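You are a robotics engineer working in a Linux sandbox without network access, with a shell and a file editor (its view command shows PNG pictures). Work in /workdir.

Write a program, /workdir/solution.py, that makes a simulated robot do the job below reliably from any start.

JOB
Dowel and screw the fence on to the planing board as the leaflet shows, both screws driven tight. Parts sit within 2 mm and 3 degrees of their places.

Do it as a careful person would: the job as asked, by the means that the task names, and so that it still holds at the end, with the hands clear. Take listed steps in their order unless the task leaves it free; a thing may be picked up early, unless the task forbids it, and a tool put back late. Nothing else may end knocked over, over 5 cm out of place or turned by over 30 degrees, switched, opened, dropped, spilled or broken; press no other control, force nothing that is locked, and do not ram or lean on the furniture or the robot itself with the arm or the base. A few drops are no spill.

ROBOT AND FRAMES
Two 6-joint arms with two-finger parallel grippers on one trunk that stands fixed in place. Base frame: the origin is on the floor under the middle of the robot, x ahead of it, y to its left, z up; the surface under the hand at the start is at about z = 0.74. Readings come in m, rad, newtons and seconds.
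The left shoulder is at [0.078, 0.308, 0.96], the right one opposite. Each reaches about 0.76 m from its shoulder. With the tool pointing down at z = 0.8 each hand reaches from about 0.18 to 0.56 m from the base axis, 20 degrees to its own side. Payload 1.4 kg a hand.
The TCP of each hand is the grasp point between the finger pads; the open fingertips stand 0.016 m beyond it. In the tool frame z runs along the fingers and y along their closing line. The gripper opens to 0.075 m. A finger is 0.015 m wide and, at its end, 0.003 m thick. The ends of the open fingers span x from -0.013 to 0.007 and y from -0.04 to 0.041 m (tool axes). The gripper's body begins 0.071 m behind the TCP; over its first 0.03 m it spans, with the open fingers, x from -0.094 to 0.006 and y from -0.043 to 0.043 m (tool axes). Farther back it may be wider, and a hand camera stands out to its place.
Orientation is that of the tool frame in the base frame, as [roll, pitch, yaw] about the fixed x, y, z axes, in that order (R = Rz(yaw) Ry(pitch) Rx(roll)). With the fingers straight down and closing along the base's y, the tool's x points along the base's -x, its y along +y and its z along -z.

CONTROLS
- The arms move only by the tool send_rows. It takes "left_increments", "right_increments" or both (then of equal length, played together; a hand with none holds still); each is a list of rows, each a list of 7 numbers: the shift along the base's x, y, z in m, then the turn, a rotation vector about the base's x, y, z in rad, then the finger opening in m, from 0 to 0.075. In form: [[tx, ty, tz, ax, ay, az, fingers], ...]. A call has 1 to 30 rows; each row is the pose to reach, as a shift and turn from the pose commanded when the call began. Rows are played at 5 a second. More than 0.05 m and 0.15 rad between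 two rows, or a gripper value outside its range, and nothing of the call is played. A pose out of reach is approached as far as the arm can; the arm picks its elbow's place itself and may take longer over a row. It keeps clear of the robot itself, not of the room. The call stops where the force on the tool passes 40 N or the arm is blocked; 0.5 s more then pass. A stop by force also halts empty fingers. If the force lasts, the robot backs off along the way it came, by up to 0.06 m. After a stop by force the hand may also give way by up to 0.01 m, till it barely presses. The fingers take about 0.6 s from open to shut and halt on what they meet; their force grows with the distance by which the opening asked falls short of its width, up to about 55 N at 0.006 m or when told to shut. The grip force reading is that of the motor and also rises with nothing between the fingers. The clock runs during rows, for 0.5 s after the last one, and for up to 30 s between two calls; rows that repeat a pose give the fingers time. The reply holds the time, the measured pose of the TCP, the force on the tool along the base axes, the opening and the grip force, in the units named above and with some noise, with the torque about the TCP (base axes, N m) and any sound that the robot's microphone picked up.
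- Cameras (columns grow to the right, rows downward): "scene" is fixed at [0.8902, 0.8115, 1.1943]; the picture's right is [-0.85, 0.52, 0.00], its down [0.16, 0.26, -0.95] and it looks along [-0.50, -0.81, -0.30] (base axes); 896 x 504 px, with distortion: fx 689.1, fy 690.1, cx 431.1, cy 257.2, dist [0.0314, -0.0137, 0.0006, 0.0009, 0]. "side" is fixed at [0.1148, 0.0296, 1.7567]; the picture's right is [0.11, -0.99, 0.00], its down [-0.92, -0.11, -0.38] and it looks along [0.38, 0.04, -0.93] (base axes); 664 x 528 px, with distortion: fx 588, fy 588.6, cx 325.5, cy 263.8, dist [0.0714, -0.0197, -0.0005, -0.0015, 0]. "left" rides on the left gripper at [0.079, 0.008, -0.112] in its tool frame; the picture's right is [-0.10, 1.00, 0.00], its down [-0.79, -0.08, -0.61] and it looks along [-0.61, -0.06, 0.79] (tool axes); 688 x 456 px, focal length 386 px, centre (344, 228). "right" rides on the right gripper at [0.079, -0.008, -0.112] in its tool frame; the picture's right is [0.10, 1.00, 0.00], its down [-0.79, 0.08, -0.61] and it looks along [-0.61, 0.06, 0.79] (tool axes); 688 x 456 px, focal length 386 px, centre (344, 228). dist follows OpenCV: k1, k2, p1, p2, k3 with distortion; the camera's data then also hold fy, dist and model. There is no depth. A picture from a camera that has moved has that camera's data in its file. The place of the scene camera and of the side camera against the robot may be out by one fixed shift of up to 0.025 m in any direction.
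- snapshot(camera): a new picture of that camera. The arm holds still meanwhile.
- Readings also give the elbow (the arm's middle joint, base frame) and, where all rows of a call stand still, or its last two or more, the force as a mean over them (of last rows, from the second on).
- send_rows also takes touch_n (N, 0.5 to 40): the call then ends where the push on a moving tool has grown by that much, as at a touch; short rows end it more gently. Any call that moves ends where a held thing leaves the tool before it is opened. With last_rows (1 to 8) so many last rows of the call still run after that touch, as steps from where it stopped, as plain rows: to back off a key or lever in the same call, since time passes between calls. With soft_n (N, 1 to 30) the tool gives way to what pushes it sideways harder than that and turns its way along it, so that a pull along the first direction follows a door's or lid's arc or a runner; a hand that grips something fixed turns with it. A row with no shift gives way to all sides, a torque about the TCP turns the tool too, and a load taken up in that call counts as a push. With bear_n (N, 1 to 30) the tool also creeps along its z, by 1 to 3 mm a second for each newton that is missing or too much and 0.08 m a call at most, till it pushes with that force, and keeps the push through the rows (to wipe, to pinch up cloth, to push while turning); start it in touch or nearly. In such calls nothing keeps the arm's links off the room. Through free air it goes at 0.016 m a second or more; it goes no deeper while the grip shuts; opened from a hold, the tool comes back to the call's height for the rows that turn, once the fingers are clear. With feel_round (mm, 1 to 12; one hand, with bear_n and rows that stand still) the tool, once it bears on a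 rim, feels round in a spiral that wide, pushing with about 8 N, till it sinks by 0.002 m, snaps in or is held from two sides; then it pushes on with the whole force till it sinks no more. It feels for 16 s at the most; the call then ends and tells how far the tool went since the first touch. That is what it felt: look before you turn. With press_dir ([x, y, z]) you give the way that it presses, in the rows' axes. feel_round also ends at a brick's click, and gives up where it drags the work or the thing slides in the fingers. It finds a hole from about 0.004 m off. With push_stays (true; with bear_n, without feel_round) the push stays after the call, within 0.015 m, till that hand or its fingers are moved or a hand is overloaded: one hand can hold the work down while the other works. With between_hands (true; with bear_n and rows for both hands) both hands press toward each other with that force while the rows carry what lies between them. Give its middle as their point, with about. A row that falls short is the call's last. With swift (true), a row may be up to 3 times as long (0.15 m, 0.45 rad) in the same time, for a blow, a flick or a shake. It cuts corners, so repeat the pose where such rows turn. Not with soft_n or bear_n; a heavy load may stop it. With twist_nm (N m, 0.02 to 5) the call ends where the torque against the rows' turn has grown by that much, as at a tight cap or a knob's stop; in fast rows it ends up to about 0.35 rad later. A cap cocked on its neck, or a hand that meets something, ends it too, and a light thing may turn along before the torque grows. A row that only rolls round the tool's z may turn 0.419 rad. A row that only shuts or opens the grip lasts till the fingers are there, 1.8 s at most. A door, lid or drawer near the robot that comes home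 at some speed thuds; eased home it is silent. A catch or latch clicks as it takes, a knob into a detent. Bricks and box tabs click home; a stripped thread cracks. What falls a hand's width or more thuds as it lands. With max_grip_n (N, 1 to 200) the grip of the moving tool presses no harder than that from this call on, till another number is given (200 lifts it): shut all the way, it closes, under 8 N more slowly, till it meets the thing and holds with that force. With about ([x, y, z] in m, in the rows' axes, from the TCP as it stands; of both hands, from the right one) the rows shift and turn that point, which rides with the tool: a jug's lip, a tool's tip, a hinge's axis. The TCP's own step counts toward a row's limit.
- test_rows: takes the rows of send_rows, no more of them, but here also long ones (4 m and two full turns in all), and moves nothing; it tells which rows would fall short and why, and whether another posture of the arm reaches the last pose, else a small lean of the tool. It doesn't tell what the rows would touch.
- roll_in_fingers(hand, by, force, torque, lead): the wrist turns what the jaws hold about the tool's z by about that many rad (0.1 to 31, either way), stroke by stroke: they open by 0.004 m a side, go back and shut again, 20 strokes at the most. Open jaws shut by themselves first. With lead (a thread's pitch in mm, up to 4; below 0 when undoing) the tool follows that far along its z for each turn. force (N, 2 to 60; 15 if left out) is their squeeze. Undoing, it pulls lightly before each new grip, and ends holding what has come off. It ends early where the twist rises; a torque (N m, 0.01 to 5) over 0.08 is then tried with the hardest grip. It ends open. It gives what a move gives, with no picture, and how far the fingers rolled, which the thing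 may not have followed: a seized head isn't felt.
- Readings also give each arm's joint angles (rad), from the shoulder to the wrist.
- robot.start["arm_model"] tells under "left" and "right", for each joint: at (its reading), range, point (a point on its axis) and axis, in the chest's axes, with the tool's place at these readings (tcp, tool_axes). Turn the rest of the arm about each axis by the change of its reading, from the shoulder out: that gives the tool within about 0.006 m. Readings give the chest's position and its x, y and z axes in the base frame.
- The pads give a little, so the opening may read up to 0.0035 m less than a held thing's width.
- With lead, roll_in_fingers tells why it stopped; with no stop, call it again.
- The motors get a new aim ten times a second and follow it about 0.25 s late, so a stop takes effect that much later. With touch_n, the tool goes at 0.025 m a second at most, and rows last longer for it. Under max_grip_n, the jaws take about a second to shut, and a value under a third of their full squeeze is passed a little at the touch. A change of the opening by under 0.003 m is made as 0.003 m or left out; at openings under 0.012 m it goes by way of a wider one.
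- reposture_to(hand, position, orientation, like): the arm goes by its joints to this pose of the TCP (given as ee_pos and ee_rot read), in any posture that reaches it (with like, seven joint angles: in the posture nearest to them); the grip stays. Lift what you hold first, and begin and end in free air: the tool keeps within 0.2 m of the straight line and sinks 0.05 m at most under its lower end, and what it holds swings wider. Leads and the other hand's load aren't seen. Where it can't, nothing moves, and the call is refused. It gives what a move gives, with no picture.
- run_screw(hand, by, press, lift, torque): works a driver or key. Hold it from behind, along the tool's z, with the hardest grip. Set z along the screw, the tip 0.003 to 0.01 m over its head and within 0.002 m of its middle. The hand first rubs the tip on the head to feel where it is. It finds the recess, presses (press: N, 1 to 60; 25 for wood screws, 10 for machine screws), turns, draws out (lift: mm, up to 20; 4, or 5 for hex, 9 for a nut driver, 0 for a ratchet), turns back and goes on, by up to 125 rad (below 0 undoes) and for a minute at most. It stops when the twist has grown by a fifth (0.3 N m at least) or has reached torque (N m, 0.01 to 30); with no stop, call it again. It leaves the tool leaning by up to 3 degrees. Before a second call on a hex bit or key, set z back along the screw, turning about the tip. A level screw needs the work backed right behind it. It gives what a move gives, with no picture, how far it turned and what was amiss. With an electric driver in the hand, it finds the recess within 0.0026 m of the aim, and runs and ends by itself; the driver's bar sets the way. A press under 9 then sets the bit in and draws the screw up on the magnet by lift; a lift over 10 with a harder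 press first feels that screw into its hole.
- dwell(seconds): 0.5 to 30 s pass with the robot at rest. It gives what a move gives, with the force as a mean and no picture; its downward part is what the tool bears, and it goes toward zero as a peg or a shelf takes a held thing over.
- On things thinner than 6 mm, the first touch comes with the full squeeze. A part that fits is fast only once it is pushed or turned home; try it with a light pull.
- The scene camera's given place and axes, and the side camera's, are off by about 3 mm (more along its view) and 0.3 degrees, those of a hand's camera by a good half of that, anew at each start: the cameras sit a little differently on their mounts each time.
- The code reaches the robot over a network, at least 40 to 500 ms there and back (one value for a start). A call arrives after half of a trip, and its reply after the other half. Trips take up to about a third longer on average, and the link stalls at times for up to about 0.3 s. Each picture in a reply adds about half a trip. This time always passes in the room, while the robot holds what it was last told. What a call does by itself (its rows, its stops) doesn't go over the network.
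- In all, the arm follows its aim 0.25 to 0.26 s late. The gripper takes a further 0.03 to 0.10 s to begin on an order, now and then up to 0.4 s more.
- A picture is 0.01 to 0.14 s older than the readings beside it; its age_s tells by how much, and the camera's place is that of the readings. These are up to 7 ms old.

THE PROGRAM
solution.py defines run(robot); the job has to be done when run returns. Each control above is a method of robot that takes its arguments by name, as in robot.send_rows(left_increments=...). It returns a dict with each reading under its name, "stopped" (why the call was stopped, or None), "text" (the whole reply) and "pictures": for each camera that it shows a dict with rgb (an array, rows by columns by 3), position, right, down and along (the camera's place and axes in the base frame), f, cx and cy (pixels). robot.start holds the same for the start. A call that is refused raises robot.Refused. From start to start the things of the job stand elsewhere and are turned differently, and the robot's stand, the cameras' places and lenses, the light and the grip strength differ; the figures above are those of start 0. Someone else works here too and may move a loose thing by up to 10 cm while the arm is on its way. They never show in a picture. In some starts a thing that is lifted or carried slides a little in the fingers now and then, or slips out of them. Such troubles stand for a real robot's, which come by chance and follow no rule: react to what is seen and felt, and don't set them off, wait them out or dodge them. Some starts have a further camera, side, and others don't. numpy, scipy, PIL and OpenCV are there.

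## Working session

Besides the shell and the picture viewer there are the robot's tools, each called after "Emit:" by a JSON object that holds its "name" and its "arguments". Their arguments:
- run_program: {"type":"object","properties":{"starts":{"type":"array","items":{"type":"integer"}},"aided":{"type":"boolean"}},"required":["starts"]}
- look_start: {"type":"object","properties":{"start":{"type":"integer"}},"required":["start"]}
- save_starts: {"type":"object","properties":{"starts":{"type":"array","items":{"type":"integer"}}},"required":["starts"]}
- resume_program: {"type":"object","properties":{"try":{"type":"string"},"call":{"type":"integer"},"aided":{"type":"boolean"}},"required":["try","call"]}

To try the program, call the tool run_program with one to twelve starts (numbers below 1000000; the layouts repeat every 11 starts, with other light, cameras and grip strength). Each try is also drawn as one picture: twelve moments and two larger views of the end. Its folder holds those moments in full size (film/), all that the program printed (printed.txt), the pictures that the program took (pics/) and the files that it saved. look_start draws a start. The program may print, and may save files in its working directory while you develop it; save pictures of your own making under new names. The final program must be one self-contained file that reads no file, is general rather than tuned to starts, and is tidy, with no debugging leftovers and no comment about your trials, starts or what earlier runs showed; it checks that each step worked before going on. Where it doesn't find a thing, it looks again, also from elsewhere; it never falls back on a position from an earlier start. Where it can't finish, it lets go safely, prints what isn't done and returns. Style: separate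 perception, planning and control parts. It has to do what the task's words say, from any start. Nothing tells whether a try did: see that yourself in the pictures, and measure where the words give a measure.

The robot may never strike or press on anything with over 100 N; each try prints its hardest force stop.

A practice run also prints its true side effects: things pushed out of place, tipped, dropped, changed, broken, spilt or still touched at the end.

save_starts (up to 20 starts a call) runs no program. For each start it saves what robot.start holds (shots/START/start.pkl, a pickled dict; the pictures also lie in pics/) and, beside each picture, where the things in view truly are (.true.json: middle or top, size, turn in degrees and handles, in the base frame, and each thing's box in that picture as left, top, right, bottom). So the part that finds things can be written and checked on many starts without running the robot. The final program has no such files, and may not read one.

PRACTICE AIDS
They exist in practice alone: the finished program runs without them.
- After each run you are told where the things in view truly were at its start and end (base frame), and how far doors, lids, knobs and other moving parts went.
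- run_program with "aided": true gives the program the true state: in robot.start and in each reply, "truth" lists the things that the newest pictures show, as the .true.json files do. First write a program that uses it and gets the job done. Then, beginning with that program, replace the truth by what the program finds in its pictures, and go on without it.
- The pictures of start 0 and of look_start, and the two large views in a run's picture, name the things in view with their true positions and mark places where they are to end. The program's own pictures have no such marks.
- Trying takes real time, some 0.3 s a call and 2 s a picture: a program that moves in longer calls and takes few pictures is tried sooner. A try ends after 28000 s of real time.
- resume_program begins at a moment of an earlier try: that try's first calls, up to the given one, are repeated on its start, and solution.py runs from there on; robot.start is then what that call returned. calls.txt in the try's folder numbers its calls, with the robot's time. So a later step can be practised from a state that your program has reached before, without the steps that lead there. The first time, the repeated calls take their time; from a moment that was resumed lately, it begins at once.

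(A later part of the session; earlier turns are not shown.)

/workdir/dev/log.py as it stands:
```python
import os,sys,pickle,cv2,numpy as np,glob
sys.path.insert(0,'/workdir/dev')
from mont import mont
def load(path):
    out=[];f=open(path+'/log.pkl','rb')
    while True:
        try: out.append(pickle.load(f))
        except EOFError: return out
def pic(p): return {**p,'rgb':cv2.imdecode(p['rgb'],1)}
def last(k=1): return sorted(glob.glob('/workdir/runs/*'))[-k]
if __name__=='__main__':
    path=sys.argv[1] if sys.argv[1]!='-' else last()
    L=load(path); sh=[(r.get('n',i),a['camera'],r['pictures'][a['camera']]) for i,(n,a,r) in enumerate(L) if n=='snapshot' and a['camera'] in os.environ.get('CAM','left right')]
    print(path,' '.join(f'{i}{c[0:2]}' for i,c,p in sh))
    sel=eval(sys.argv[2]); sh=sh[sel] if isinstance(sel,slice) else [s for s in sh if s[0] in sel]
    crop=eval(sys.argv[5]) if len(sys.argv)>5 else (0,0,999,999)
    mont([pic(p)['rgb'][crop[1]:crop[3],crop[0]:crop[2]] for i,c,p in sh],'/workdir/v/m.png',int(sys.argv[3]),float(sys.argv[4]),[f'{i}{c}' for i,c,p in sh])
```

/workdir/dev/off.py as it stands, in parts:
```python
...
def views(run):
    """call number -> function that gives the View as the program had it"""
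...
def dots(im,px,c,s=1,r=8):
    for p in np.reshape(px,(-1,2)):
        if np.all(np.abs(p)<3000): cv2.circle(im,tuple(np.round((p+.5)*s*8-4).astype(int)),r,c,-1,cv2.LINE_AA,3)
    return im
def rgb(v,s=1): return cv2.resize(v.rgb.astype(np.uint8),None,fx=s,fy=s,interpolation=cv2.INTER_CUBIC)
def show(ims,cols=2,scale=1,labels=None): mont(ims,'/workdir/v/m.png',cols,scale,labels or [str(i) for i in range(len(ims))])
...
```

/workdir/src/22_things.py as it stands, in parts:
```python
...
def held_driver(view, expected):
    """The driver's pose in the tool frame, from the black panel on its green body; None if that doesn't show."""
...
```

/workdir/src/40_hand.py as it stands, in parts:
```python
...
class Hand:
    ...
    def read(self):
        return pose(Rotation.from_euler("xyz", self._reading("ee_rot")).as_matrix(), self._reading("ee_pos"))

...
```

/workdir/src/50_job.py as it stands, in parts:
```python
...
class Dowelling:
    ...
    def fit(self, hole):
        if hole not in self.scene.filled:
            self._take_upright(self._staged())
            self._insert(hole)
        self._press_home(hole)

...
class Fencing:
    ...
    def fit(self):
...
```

View /workdir/v/m.png

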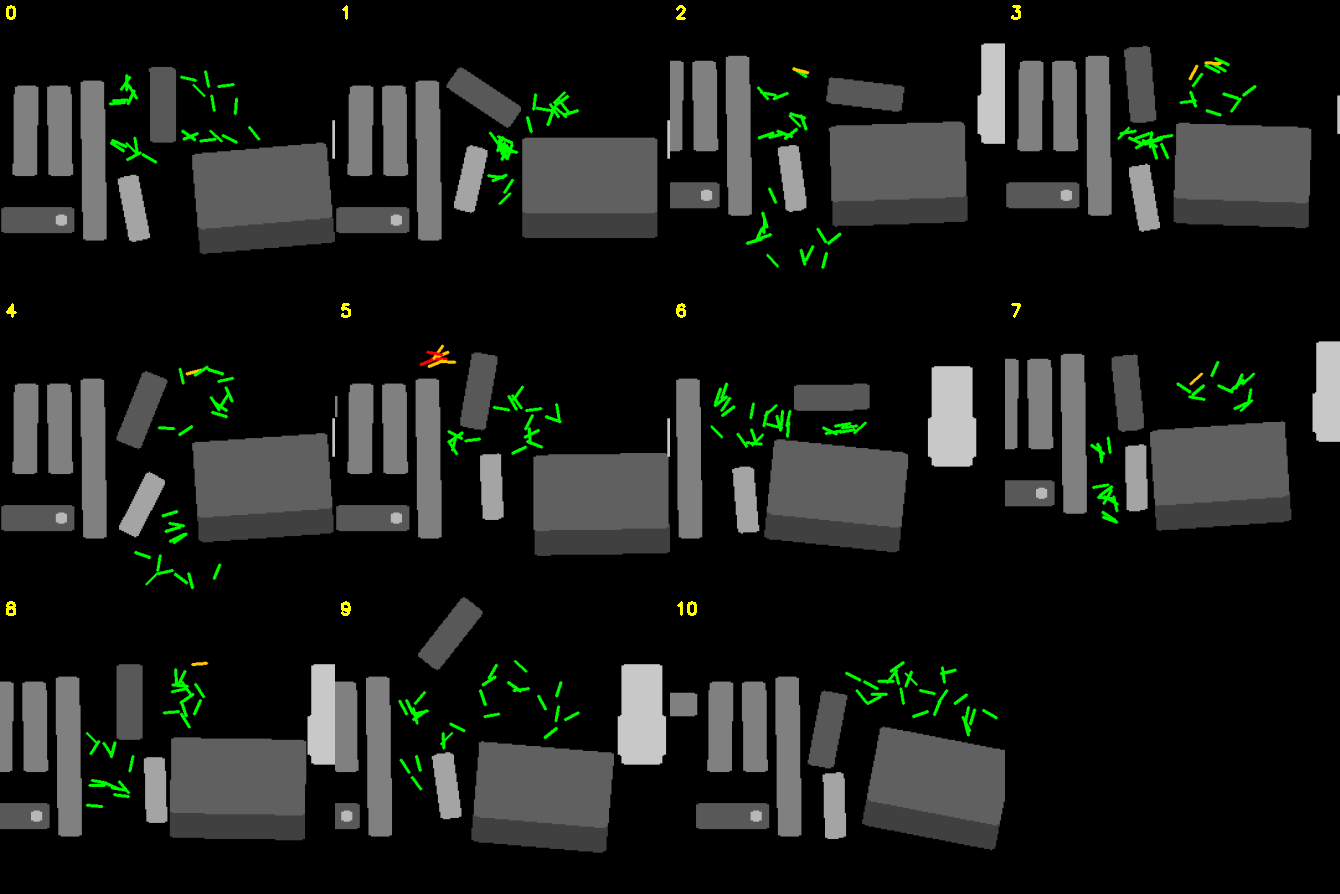

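```bash
cd /workdir; for k in 37 44; do echo == $k; W=150 dev/n runs/055_start$k | awk '/CHECKPOINT thefence/{p=1} p' | grep -v -e " bed [0-9]" -e shaft -e outlook -e "screw on" -e clock | head -60; done; grep -c "in hand" runs/055*/notes.txt | tr '\n' ' '
```

```text
== 37
343 CHECKPOINT thefence
350 in hand [0.2 1.4 0.1] [1.2 0.3 150.2]
359 in hand [0.2 -1.3 0.3] [1.5 0.7 150.5]
361 in hand [-1.3 1.3 1.4] [0.9 -0.4 150]
363 in hand [1.3 -0.1 -1.5] [1 -0.3 150.5]
364 in hand [-1.2 -0 1.6] [1 -0.2 150.2]
365 in hand [1.8 -0.2 -2.4] [0.7 -0.2 150.7]
367 in hand [-1.5 -1.1 1.6] [1.4 0.7 150.2]
367 TROUBLE the driver keeps sliding in the fingers _hover:2439 < _carry:2447 < _pick:2529 < fit:2392 < persist:2654
381 in hand [-0.5 1.2 1.3] [1.2 -0.6 150.3]
384 in hand [0.3 -1.4 -1.2] [1 1 150]
389 aim [-3.6 -1]
393 in hand [1.8 1.3 -2.1] [1.2 -0.4 150.7]
413 TROUBLE the driver can't be brought there bit_over:1615 < _carry:2445 < _insert:2552 < fit:2393 < persist:2654
422 in hand [1.3 -1.6 5.4] [1.8 0.4 154.3]
425 in hand [-1.6 -0.7 1.5] [1.3 1.2 153.6]
427 in hand [1.3 0.4 -1.5] [1.8 0.5 154.1]
432 aim [-4.1 2.4]
438 sink 2.3 [0.1 -1.9 2]
484 heard click
488 in hand [-2.7 1 3.9] [1.6 -0.7 153.6]
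488 driven 1 1.8 [-0.1 -0.8 -1.9 -2.1 -2.3 -1.2 -0.4 0.1]
490 CHECKPOINT screw1
491 in hand [1.2 0 -2] [1.4 -0.6 153.7]
493 in hand [-1.1 -0.6 1.1] [2.4 0.2 153.3]
495 in hand [2.4 0.4 -2.9] [1.6 -0.2 154]
497 in hand [-0.4 -1.1 -0.1] [1.2 1.1 153.5]
498 in hand [1.7 -0.2 -0.6] [1.4 0.9 154.8]
503 aim [-2.7 -3.2]
506 in hand [0.4 0.9 -1.3] [1.1 -0 154.5]
511 in hand [-2.1 0.3 2.7] [1.6 -0.4 153.9]
532 aim [-3.6 -3.9]
535 in hand [-0.6 -0.1 1.1] [1.9 -0.2 153.9]
564 aim [-2.7 -4.4]
567 in hand [2.5 0.1 -3.8] [1.3 -0.2 154.3]
587 in hand [-2.6 0.2 2.8] [2.1 -0.1 153.3]
589 in hand [2.1 -0.1 -2.7] [1.7 0 153.9]
592 in hand [0.5 -1.5 0.1] [1.6 1.2 154.4]
598 aim [-2.5 -1.2]
601 in hand [-1.4 0.8 1.9] [2.2 0.6 154]
643 heard click
647 in hand [0.8 1.3 -0.6] [0.7 -0.8 154.4]
647 driven 1 1.4 [-0.4 -1.3 -2.1 -2.6 -2 -0.7 0.1]
649 CHECKPOINT screw2
650 in hand [-2.2 -0.4 1.7] [0 -0.8 153.3]
652 in hand [2.8 -1.4 2.2] [1.6 0.8 156.8]
669 in hand [0.6 1.1 0] [0.9 -0.5 157.4]
== 44
365 CHECKPOINT thefence
375 in hand [-0.9 1.1 0.1] [0.2 -0.8 148.3]
383 in hand [-0.2 2.2 2.4] [-0 -2.9 149.3]
385 in hand [-0.6 -2.2 -0.7] [-0.8 -0.7 148.5]
391 aim [-1.6 -0.9]
393 in hand [-0.7 -0.3 1] [-0.5 -0.5 148.3]
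395 in hand [1.1 0 -1.6] [-0.6 -0.5 148.5]
421 in hand [0.1 -0.8 -0.9] [0.7 -0.1 148.1]
423 in hand [-0.6 0.6 2.1] [0.1 -0.8 148.7]
425 in hand [0.7 0 -3.3] [-0.5 -0.7 147.7]
427 in hand [1.8 -0.2 0.3] [0.1 -0.7 149.5]
428 in hand [-0.8 0.1 1.1] [0.2 -0.8 149.3]
428 TROUBLE the driver keeps sliding in the fingers _hover:2439 < _carry:2447 < _insert:2552 < fit:2393 < persist:2654
439 in hand [-1.8 -0 1.4] [-0.3 -0.7 148.4]
445 in hand [1.2 0.1 -1.1] [-0.4 -0.6 148.9]
450 aim [-2.7 -0.2]
452 in hand [-0.7 0.1 1.1] [-0.6 -0.8 148.8]
491 heard click
495 in hand [0.5 -1 -1.8] [-0.4 0.3 148.3]
495 driven 1 2.2 [-0.4 -0.8 -2.3 -2.6 -1.2 -0.8 -0.2 -0.5]
497 CHECKPOINT screw1
498 in hand [-2.1 -0.6 2.8] [-1.2 0.7 147.9]
500 in hand [2.5 1.4 -2.5] [-0.6 -0.5 148.9]
502 in hand [-1.3 -0.3 0.9] [-0.7 -0.2 148.2]
508 aim [-1.2 -0.7]
516 in hand [0.9 -1.1 0.1] [-0.7 0.9 149]
531 in hand [0.1 2.5 -1.1] [-0.5 -1.8 148.6]
538 in hand [1.1 -1 -1.1] [-0.1 -0.9 149.1]
545 aim [-3.9 1.4]
553 sink -4.8 [2.4 1.2 -2.6]
562 in hand [-1.5 -0.1 1.8] [-0 -0.7 148.6]
565 in hand [0.8 0.1 -1] [0.1 -0.9 148.8]
569 in hand [-1 -0.1 1] [0.6 -0.8 148.4]
574 in hand [1.4 -0.4 -0.9] [-0.1 -0.6 149.2]
574 TROUBLE the driver keeps sliding in the fingers _hover:2439 < _insert:2559 < fit:2393 < persist:2654
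590 in hand [-1.2 0.3 1] [-0.1 -0.6 148.7]
596 aim [-2 -0.6]
603 in hand [0.9 -0.1 -1.3] [0.2 -0.7 148.8]
607 in hand [-0.9 0.3 1.4] [0 -0.8 148.6]
609 in hand [0.9 0 -1.4] [-0.1 -0.9 148.8]
620 sink -5.5 [3.1 0.5 -2.3]
661 heard click
665 in hand [-1.4 -1.1 1.9] [-0.6 0.3 148.4]
665 driven 1 3.1 [-0.4 -1.1 -1.9 -2.8 -2.4 -0.2 -0]
667 CHECKPOINT screw2
670 in hand [0.6 1.2 -0.6] [0.5 -1.1 148.6]
672 in hand [-1.3 0.1 1.7] [0.4 -1.2 148.3]
691 in hand [1.5 -0.6 -1.8] [0.3 -0.5 148.7]
696 in hand [-0.1 1.9 -0.4] [0.4 -2 148.4]
705 in hand [1.6 -1.1 -1] [0 -1 149.4]
710 in hand [-1.2 -0.8 0.8] [0.5 -0.7 148.7]
710 TROUBLE the driver keeps sliding in the fingers _hover:2439 < _come_down:2460 < put_away:2621 < persist:2654
721 in hand [-0.8 0.3 1.3] [0.4 -0.9 148.7]
724 in hand [0.8 -0 -1.4] [0.4 -0.7 148.7]
730 in hand [-1.1 0.4 2.3] [0.8 -1.2 148.9]
732 in hand [-0.3 1.2 -0.6] [0.5 -2.3 148.3]
743 in hand [-0.2 -1.5 0.9] [0.3 -1 148.6]
747 in hand [1 -0.1 -1.2] [0.4 -0.7 148.9]
764 in hand [1.1 -0.2 -0.5] [0.5 -0.8 149.6]
771 in hand [-0.1 0.1 -1.3] [0.2 -0.7 148.9]
runs/055_start36/notes.txt:0 runs/055_start37/notes.txt:31 runs/055_start38/notes.txt:14 runs/055_start39/notes.txt:13 runs/055_start40/notes.txt:6 runs/055_start41/notes.txt:5 runs/055_start42/notes.txt:0 runs/055_start43/notes.txt:0 runs/055_start44/notes.txt:43 runs/055_start45/notes.txt:14 runs/055_start46/notes.txt:0 
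```

```bash
cd /workdir; cat > dev/t31.py <<'E'
exec(open('/workdir/dev/off.py').read())
ims=[]
for run,ns in (('055_start37',(363,364,365)),('055_start44',(421,425,383)),('055_start41',(None,)*3)):
    V=views('runs/'+run)
    if ns[0] is None: ns=[n for n in V if n>400 and V[n]().side=='right'][:3]
    for n in ns:
        v=V[n](); fit=held_driver(v,v.held); im=rgb(v)
        dots(im,fit.edges[fit.good],(255,255,0),1,9); dots(im,fit.edges[~fit.good],(255,0,0),1,9); ims.append(im); print(n,fit.matched,fit.expected,round(fit.scatter,2))
show(ims,3,.66)
E
python3 dev/t31.py
```

```text
363 57 104 0.13
364 62 104 0.13
365 59 107 0.15
421 66 101 0.08
425 57 99 0.12
383 59 79 0.11Traceback (most recent call last):
  File "/workdir/dev/t31.py", line 7, in <module>
    v=V[n](); fit=held_driver(v,v.held); im=rgb(v)
                  ~~~~~~~~~~~^^^^^^^^^^
  File "<string>", line 1081, in held_driver
  File "<string>", line 1078, in <genexpr>
ValueError: matmul: Input operand 0 does not have enough dimensions (has 0, gufunc core with signature (n?,k),(k,m?)->(n?,m?) requires 1)
```

View /workdir/v/m.png

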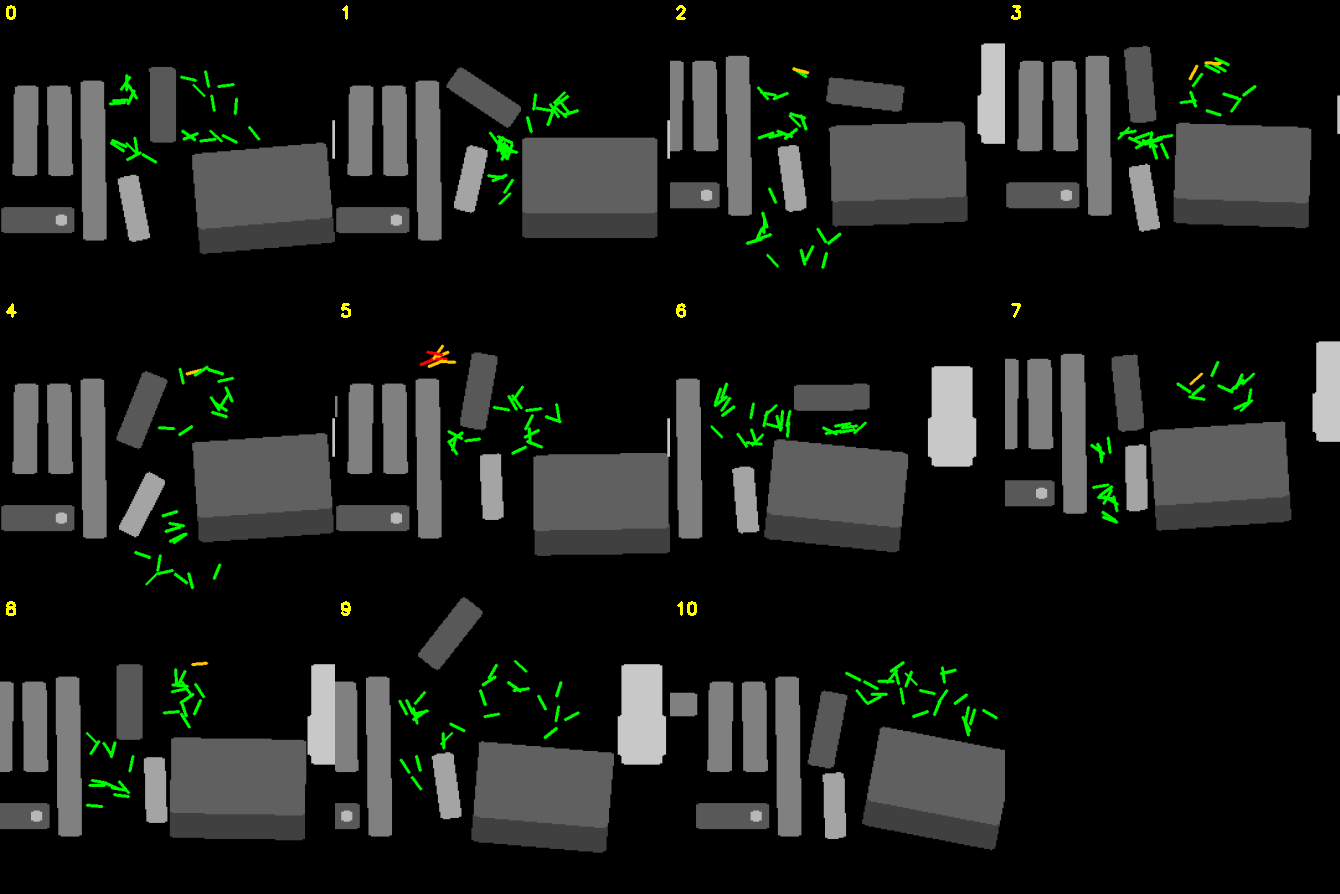

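```bash
cd /workdir && wc -l src/*.py && ls runs | tail -15 && grep -n "^class \|^def \|    def " src/50_job.py
```

```text
   160 src/00_head.py
   218 src/10_arm.py
   361 src/20_view.py
   384 src/22_things.py
   170 src/24_scene.py
   364 src/30_plan.py
   215 src/40_hand.py
   228 src/45_crew.py
   620 src/50_job.py
  2720 total
052_start30
052_start31
052_start32
052_start35
055_start36
055_start37
055_start38
055_start39
055_start40
055_start41
055_start42
055_start43
055_start44
055_start45
055_start46
7:def pecks(pitch):
13:class Pressing:
18:    def __init__(self, height, force=38):
21:    def home(self, height):
30:class Dowelling:
33:    def __init__(self, crew):
36:    def fit(self, hole):
42:    def recover(self, attempt):
46:    def _staged(self):
58:    def _see_on_bed(self):
66:    def _fetch(self):
85:    def _take_upright(self, dowel):
94:    def _measure(self, goal):
106:    def _insert(self, hole):
139:    def _aim(self, goal, held, hole):
146:    def _press_home(self, hole):
173:class Fencing:
176:    def __init__(self, crew):
180:    def fit(self):
189:    def recover(self, attempt):
195:    def _seating_grip(self, fence):
198:    def _take(self, grip):
212:    def _staging(self, fence):
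218:    def _fetch(self):
242:    def _seat(self):
277:    def _aim(self, goal, seat):
290:    def _press_home(self):
312:class Screwing:
317:    def __init__(self, crew):
324:    def fit(self, hole):
336:    def recover(self, attempt):
346:    def bit(self):
352:    def driver(self):
355:    def _hold(self, held):
359:    def _slid(self):
370:    def _hover(self, point, within):
379:    def _carry(self, point, turn):
387:    def _lead(self, point, heights):
396:    def _come_down(self, point):
403:    def _bear(self, force, hold=0, turn=0.0):
414:    def _bear_on_screw(self, force, hold=0, turn=0.0):
418:    def _aim(self, box, spot, refine=lambda view, point: point):
423:        def measure(view):
439:    def _take_driver(self):
461:    def _pick(self):
487:    def _insert(self, hole):
508:    def _start(self, hole):
521:    def _meet(self, hole):
529:    def _drive(self, hole):
551:    def put_away(self):
574:    def _let_go(self):
586:def persist(step, recover, attempts=5):
602:def run(robot):
```

```bash
cd /workdir && sed -n '/^class Screwing/,$p' src/50_job.py
```

```text
class Screwing:
    """Leaflet step 4. The right hand holds the electric driver, whose magnet carries the screws; the left camera guides it."""

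    PUSHING_TURN = 70 * DEG

    def __init__(self, crew):
        self.crew, self.scene, self.hand = crew, crew.scene, crew.right
        self.holster = None
        self.slots = list(range(len(STAND_HEADS)))
        self.loaded = False
        self.entered = set()

    def fit(self, hole):
        if not self.scene.driver_home and not self.loaded and norm(self.bit) > DRIVER_GRIP + 0.022:
            self.put_away()
        if self.scene.driver_home:
            self._take_driver()
        if not self.loaded and hole not in self.entered:
            self._pick()
        if not (self.loaded and self._insert(hole)):
            self._meet(hole)
        self._start(hole)
        self._drive(hole)

    def recover(self, attempt):
        crew, scene, hand = self.crew, self.scene, self.hand
        if scene.driver_home:
            self._let_go()
        elif hand.held is not None:
            hand.lift(0.045)
        crew.survey([STAND] * bool(self.slots) + [BLOCK] * scene.driver_home, attempt, None if scene.driver_home else [crew.left])
        scene.place(FENCE, scene[BED] @ FENCE_SEAT)

    @property
    def bit(self):
        if self.hand.held is None:
            raise Trouble("the driver has left the fingers")
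        return self.hand.held[:3, 3]

    @property
    def driver(self):
        return self.hand.tool @ self.hand.held

    def _hold(self, held):
        skin = np.r_[DRIVER_SKIN, [-UP * SCREW_BELOW * self.loaded]]
        self.hand.held, self.hand.cargo = held, apply(held, skin)

    def _slid(self):
        """Looks at how the driver sits in the fingers, and tells whether that has changed."""
        fit = held_driver(self.hand.look(), self.hand.held)
        if fit is None:
            raise Trouble("the driver doesn't sit in the fingers")
        slid = gap(fit.in_tool, self.hand.held)[0] > 0.0012
        if slid:
            note("in hand", mm(fit.in_tool[:3, 3] - self.bit), mm(apply(inverse(fit.in_tool), np.zeros(3))))
            self._hold(fit.in_tool)
        return slid

    def _hover(self, point, within):
        """Brings the bit of the upright driver to a point, and gives the tool's pose for that."""
        for _ in range(4):
            goal = upright(self.hand.tool, self.hand.held, point)
            self.hand.settle(goal, within, [self.bit])
            if not self._slid():
                return goal
        raise Trouble("the driver keeps sliding in the fingers")

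    def _carry(self, point, turn):
        """Carries the bit to a point, high enough on the way for the driver to slide a little."""
        crew, hand = self.crew, self.hand
        self._slid()
        crew.move(hand, raised(bit_over(crew.spaces()[0], hand.held, point, turn), 0.025))
        self._slid()
        self._hover(point, 0.002)

    def _lead(self, point, heights):
        """Leads the bit along the vertical through a point, as far as nothing stops it. Tells whether it came all the way."""
        goal = upright(self.hand.tool, self.hand.held, point)
        for height in heights:
            self.hand.settle(raised(goal, height), 0.0012, [self.bit], tries=2)
            if self.hand.height(goal, self.bit) > height + 0.0045:
                return False
        return True

    def _come_down(self, point):
        """Sets the bit down on a point. As it meets something it drifts outward, so it starts a little inward."""
        above = self._hover(point - 0.001 * self.driver[:3, 0] + UP * 0.005, 0.0008)
        report(self, "above", raised(above, -0.005))
        self.hand.line(raised(above, -0.007), step=0.004)
        report(self, "down", raised(above, -0.005))

    def _bear(self, force, hold=0, turn=0.0):
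        """Bears on the bit where it stands, with the driver upright. Tells whether it kept its footing."""
        hand, before = self.hand, self.driver[:3, 3]
        goal = upright(pose(rot_z(turn)) @ hand.tool, hand.held, before)
        hand.press(goal, self.bit, [force], hold)
        report(self, force, goal)
        kept = norm(self.driver[:2, 3] - before[:2]) < 0.006
        if not kept:
            hand.push, hand.trim = [], np.zeros(6)
        return kept

    def _bear_on_screw(self, force, hold=0, turn=0.0):
        if not self._bear(force, hold, turn):
            raise Trouble("the bit slipped off the screw")

    def _aim(self, box, spot, refine=lambda view, point: point):
        """Where the bit has to be, by the right arm's reckoning, to stand over a spot of a box; and whether it has a screw."""
        frame, driver = self.scene[box], self.driver
        target = apply(frame, spot)

        def measure(view):
            fit, offset = box.spot(view, frame), find_shaft(view, driver)
            seen = refine(view, apply(fit.world, spot)) if fit and offset is not None else None
            if seen is None:
                return None
            self.scene.place(box, fit.world)
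            way = across(view, driver[:3, 3])
            return np.r_[way[:2], way @ (seen - target) - offset], self.loaded and screw_on_bit(view, driver, offset)

        points = np.r_[corners(frame, box.size), apply(driver, np.outer(np.linspace(-0.02, 0.06, 12), UP))]
        rows, screws = zip(*self.crew.measure_twice(points, target, measure))
        rows = np.r_[rows, 0.06 * np.eye(2, 3)]
        shift = np.linalg.lstsq(rows[:, :2], rows[:, 2], rcond=None)[0]
        note("aim", mm(shift))
        return target + np.r_[shift, 0], any(screws)

    def _take_driver(self):
        crew, scene, hand = self.crew, self.scene, self.hand
        crew.sight(hand, BLOCK, 0.3, 15 * DEG)
        driver = scene[BLOCK] @ pose(place=BLOCK_BIT)
        grip = driver_grip(crew.spaces(BLOCK)[0], driver)
        crew.move(hand, shifted(grip.tool, -0.07 * driver[:3, 0]), grip.opening)
        view = hand.look()
        fit = held_driver(view, inverse(view.tool) @ driver)
        if fit is None:
            raise Trouble("the driver is not in its block")
        grip.tool = shifted(grip.tool, apply(fit.world, UP * DRIVER_GRIP) - grip.tool[:3, 3])
        hand.settle(grip.tool, 0.001)
        held = centred(inverse(hand.tool) @ fit.world)
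        if not grip.holding[0] < hand.grip(0) < grip.holding[1]:
            raise Trouble("the grip missed the driver")
        self._hold(held)
        self._slid()
        self.holster = self.driver
        hand.weight = [(-UP * DRIVER_WEIGHT, np.zeros(3))]
        scene.driver_home = False
        self._lead(self.holster[:3, 3], (0.02, 0.045, 0.07, 0.095))

    def _pick(self):
        """Presses the bit into a head until it starts to turn, so that it finds the cross, and draws the screw out."""
        crew, hand = self.crew, self.hand
        if not self.slots:
            raise DeadEnd("no screw is left")
        spot = STAND_HEADS[self.slots[0]]
        self._carry(apply(self.scene.need(STAND), spot) + UP * 0.018, 0)
        for _ in range(6):
            head, _ = self._aim(STAND, spot, lambda view, point: find_head(view, point, 0.003))
            self._come_down(head)
            all(self._bear(force) for force in (2, 4, 6, 7))
            hand.ease()
            self._lead(self.driver[:3, 3], (0.006, 0.016, 0.03, 0.048))
            self._slid()
            view = crew.left.look()
            report(self, "up", hand.tool)
            if find_head(view, apply(self.scene[STAND], spot)) is None:
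                offset = find_shaft(view, self.driver)
                if offset is None or screw_on_bit(view, self.driver, offset):
                    self.slots.pop(0)
                    self.loaded = True
                    self._hold(hand.held)
                    return
            self._hover(head + UP * 0.018, 0.002)
        raise Trouble("the bit doesn't take up the screw")

    def _insert(self, hole):
        """Feels the screw into its hole; it hangs loosely and must not be tipped. Tells whether it was still on the bit."""
        hand, over = self.hand, UP * (SCREW_BELOW + 0.013)
        self._carry(apply(self.scene[FENCE], SCREW_HOLES[hole]) + over, 0)
        for tries in (3, 8, 8):
            mouth, self.loaded = self._aim(FENCE, SCREW_HOLES[hole])
            if not self.loaded:
                return False
            for offset in pecks(0.0014)[:tries]:
                entry = mouth + offset + UP * SCREW_BELOW
                goal = raised(self._hover(entry + UP * 0.004, 0.0008), -0.004)
                report(self, "above", goal)
                if hand.sink(goal, self.bit, 0.007):
                    self.entered.add(hole)
                    self._lead(entry, (-0.012, -0.018, -0.023))
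                    report(self, "in", goal)
                    return True
                hand.lift(0.012)
            self._hover(mouth + over, 0.002)
        raise Trouble("the screw doesn't go into its hole")

    def _start(self, hole):
        """Starts the thread, then swings the hand round the screw to where the wrist can push harder."""
        crew, hand = self.crew, self.hand
        for force in (2, 5, 8, 11, 13):
            self._bear_on_screw(force, 4 * (force > 5))
        self.loaded = False
        self._hold(hand.held)
        self._bear_on_screw(5)
        crew.park(crew.left)
        goal = bit_over(crew.spaces()[0], hand.held, self.driver[:3, 3], self.PUSHING_TURN)
        for left in range(7, 0, -1):
            self._bear_on_screw(5, turn=wrap(yaw_of(goal @ hand.held) - yaw_of(self.driver)) / left)

    def _meet(self, hole):
        """Sets the bit on a screw that was left standing in its hole."""
        self._carry(apply(self.scene[FENCE], SCREW_HOLES[hole]) + UP * 0.04, 0)
        mouth, _ = self._aim(FENCE, SCREW_HOLES[hole])
        if hole not in self.entered:
            raise DeadEnd("a screw has come off the bit")
        self.hand.feel(raised(self._hover(mouth + UP * 0.02, 0.001), -0.02), self.bit, 0.012, 0.0008)

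    def _drive(self, hole):
        """The driver runs while it is pushed, the stronger the harder. Its clutch clicks when the screw is tight."""
        link, hand = self.crew.link, self.hand
        clicks, heights = link.clicks, []
        for force in [7, 11, 15, 18, 21] + [24] * 8:
            self._bear_on_screw(force, 4)
            heights.append(self.driver[2, 3])
            if link.clicks > clicks or (len(heights) > 6 and heights[-3] - heights[-1] < 0.001):
                break
        for force in [31, 33] + [35] * 10:
            if link.clicks > clicks or not hand.shove(upright(hand.tool, hand.held, self.driver[:3, 3] - UP * 0.001), self.bit, force):
                break
            self._bear_on_screw(24)
        if not hand.adrift:
            all(self._bear(force) for force in (10, 2))
        self._slid()
        proud = self.driver[2, 3] + RECESS - apply(self.scene[FENCE], SCREW_HOLES[hole])[2]
        note("driven", link.clicks - clicks, mm(proud), mm(np.diff(heights)))
        hand.lift(0.04)
        if link.clicks == clicks or proud > 0.006:
            raise Trouble("the screw is not tight")

    def put_away(self):
        crew, scene, hand = self.crew, self.scene, self.hand
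        if scene.driver_home:
            return
        foot = self.holster[:3, 3]
        mouth = foot + UP * (BLOCK_SIZE[2] - BLOCK_BIT[2]) - 0.001 * self.holster[:3, 0]
        self._carry(mouth + UP * 0.012, yaw_of(self.holster) - crew.spaces()[0].bearing(foot))
        for offset in pecks(0.003):
            self._come_down(mouth + offset)
            for force in (1, 2, 3, 3):
                if self.driver[2, 3] < mouth[2] - 0.007 or not self._bear(force):
                    break
            hand.ease()
            if self.driver[2, 3] < mouth[2] - 0.005:
                break
            hand.lift(0.01)
        else:
            raise Trouble("the driver doesn't go into its block")
        if not self._lead(np.r_[self.driver[:2, 3], foot[2]], (0.04, 0.022, 0.006, -0.001)):
            raise Trouble("the driver sticks in its block")
        report(self, "in", hand.tool)
        self._let_go()

    def _let_go(self):
        """Opens the fingers and takes them back from round the driver in its block."""
        hand, tool = self.hand, self.hand.tool
        hand.unload()
        self.scene.driver_home = True
        if self.crew.space(hand).clearance(tool, 0.075) < 0.005 and tool[2, 3] > TABLE + 0.1:
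            hand.line(tool)
            hand.play([hand.command] * 2, min(0.075, hand.opening + 0.006))
            hand.grip(0.075)
            hand.line(shifted(hand.tool, -0.07 * unit(tool[:3, 2] * (1, 1, 0))))


def persist(step, recover, attempts=5):
    """Does a step, and after each mishap recovers and tries again. Tells whether it worked out."""
    for attempt in range(attempts):
        try:
            if attempt:
                recover(attempt - 1)
            step()
            return True
        except Trouble as trouble:
            print(f"Trouble: {trouble}.")
            note("TROUBLE", trouble, where())
            if isinstance(trouble, DeadEnd):
                break
    return False


def run(robot):
    crew = Crew(robot)
    dowelling, fencing, screwing = Dowelling(crew), Fencing(crew), Screwing(crew)
    stages = [[("finding the parts", crew.find_parts, lambda attempt: crew.survey([BLOCK], attempt))],
              [(f"dowel {hole + 1}", functools.partial(dowelling.fit, hole), dowelling.recover) for hole in (0, 1)],
              [("the fence", fencing.fit, fencing.recover)],
              [(f"screw {hole + 1}", functools.partial(screwing.fit, hole), screwing.recover) for hole in (0, 1)]]
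    undone = []
    for stage in stages:
        blocked = bool(undone)
        for name, step, recover in stage:
            if blocked or not persist(step, recover):
                undone.append(name)
            mark(name, locals())
    if not persist(screwing.put_away, screwing.recover, 3):
        undone.append("putting the driver away")
    if not persist(crew.withdraw, lambda attempt: None, 3):
        undone.append("clearing the hands")
    print(f"Not done: {', '.join(undone)}." if undone else "The fence is dowelled and screwed on.")
```

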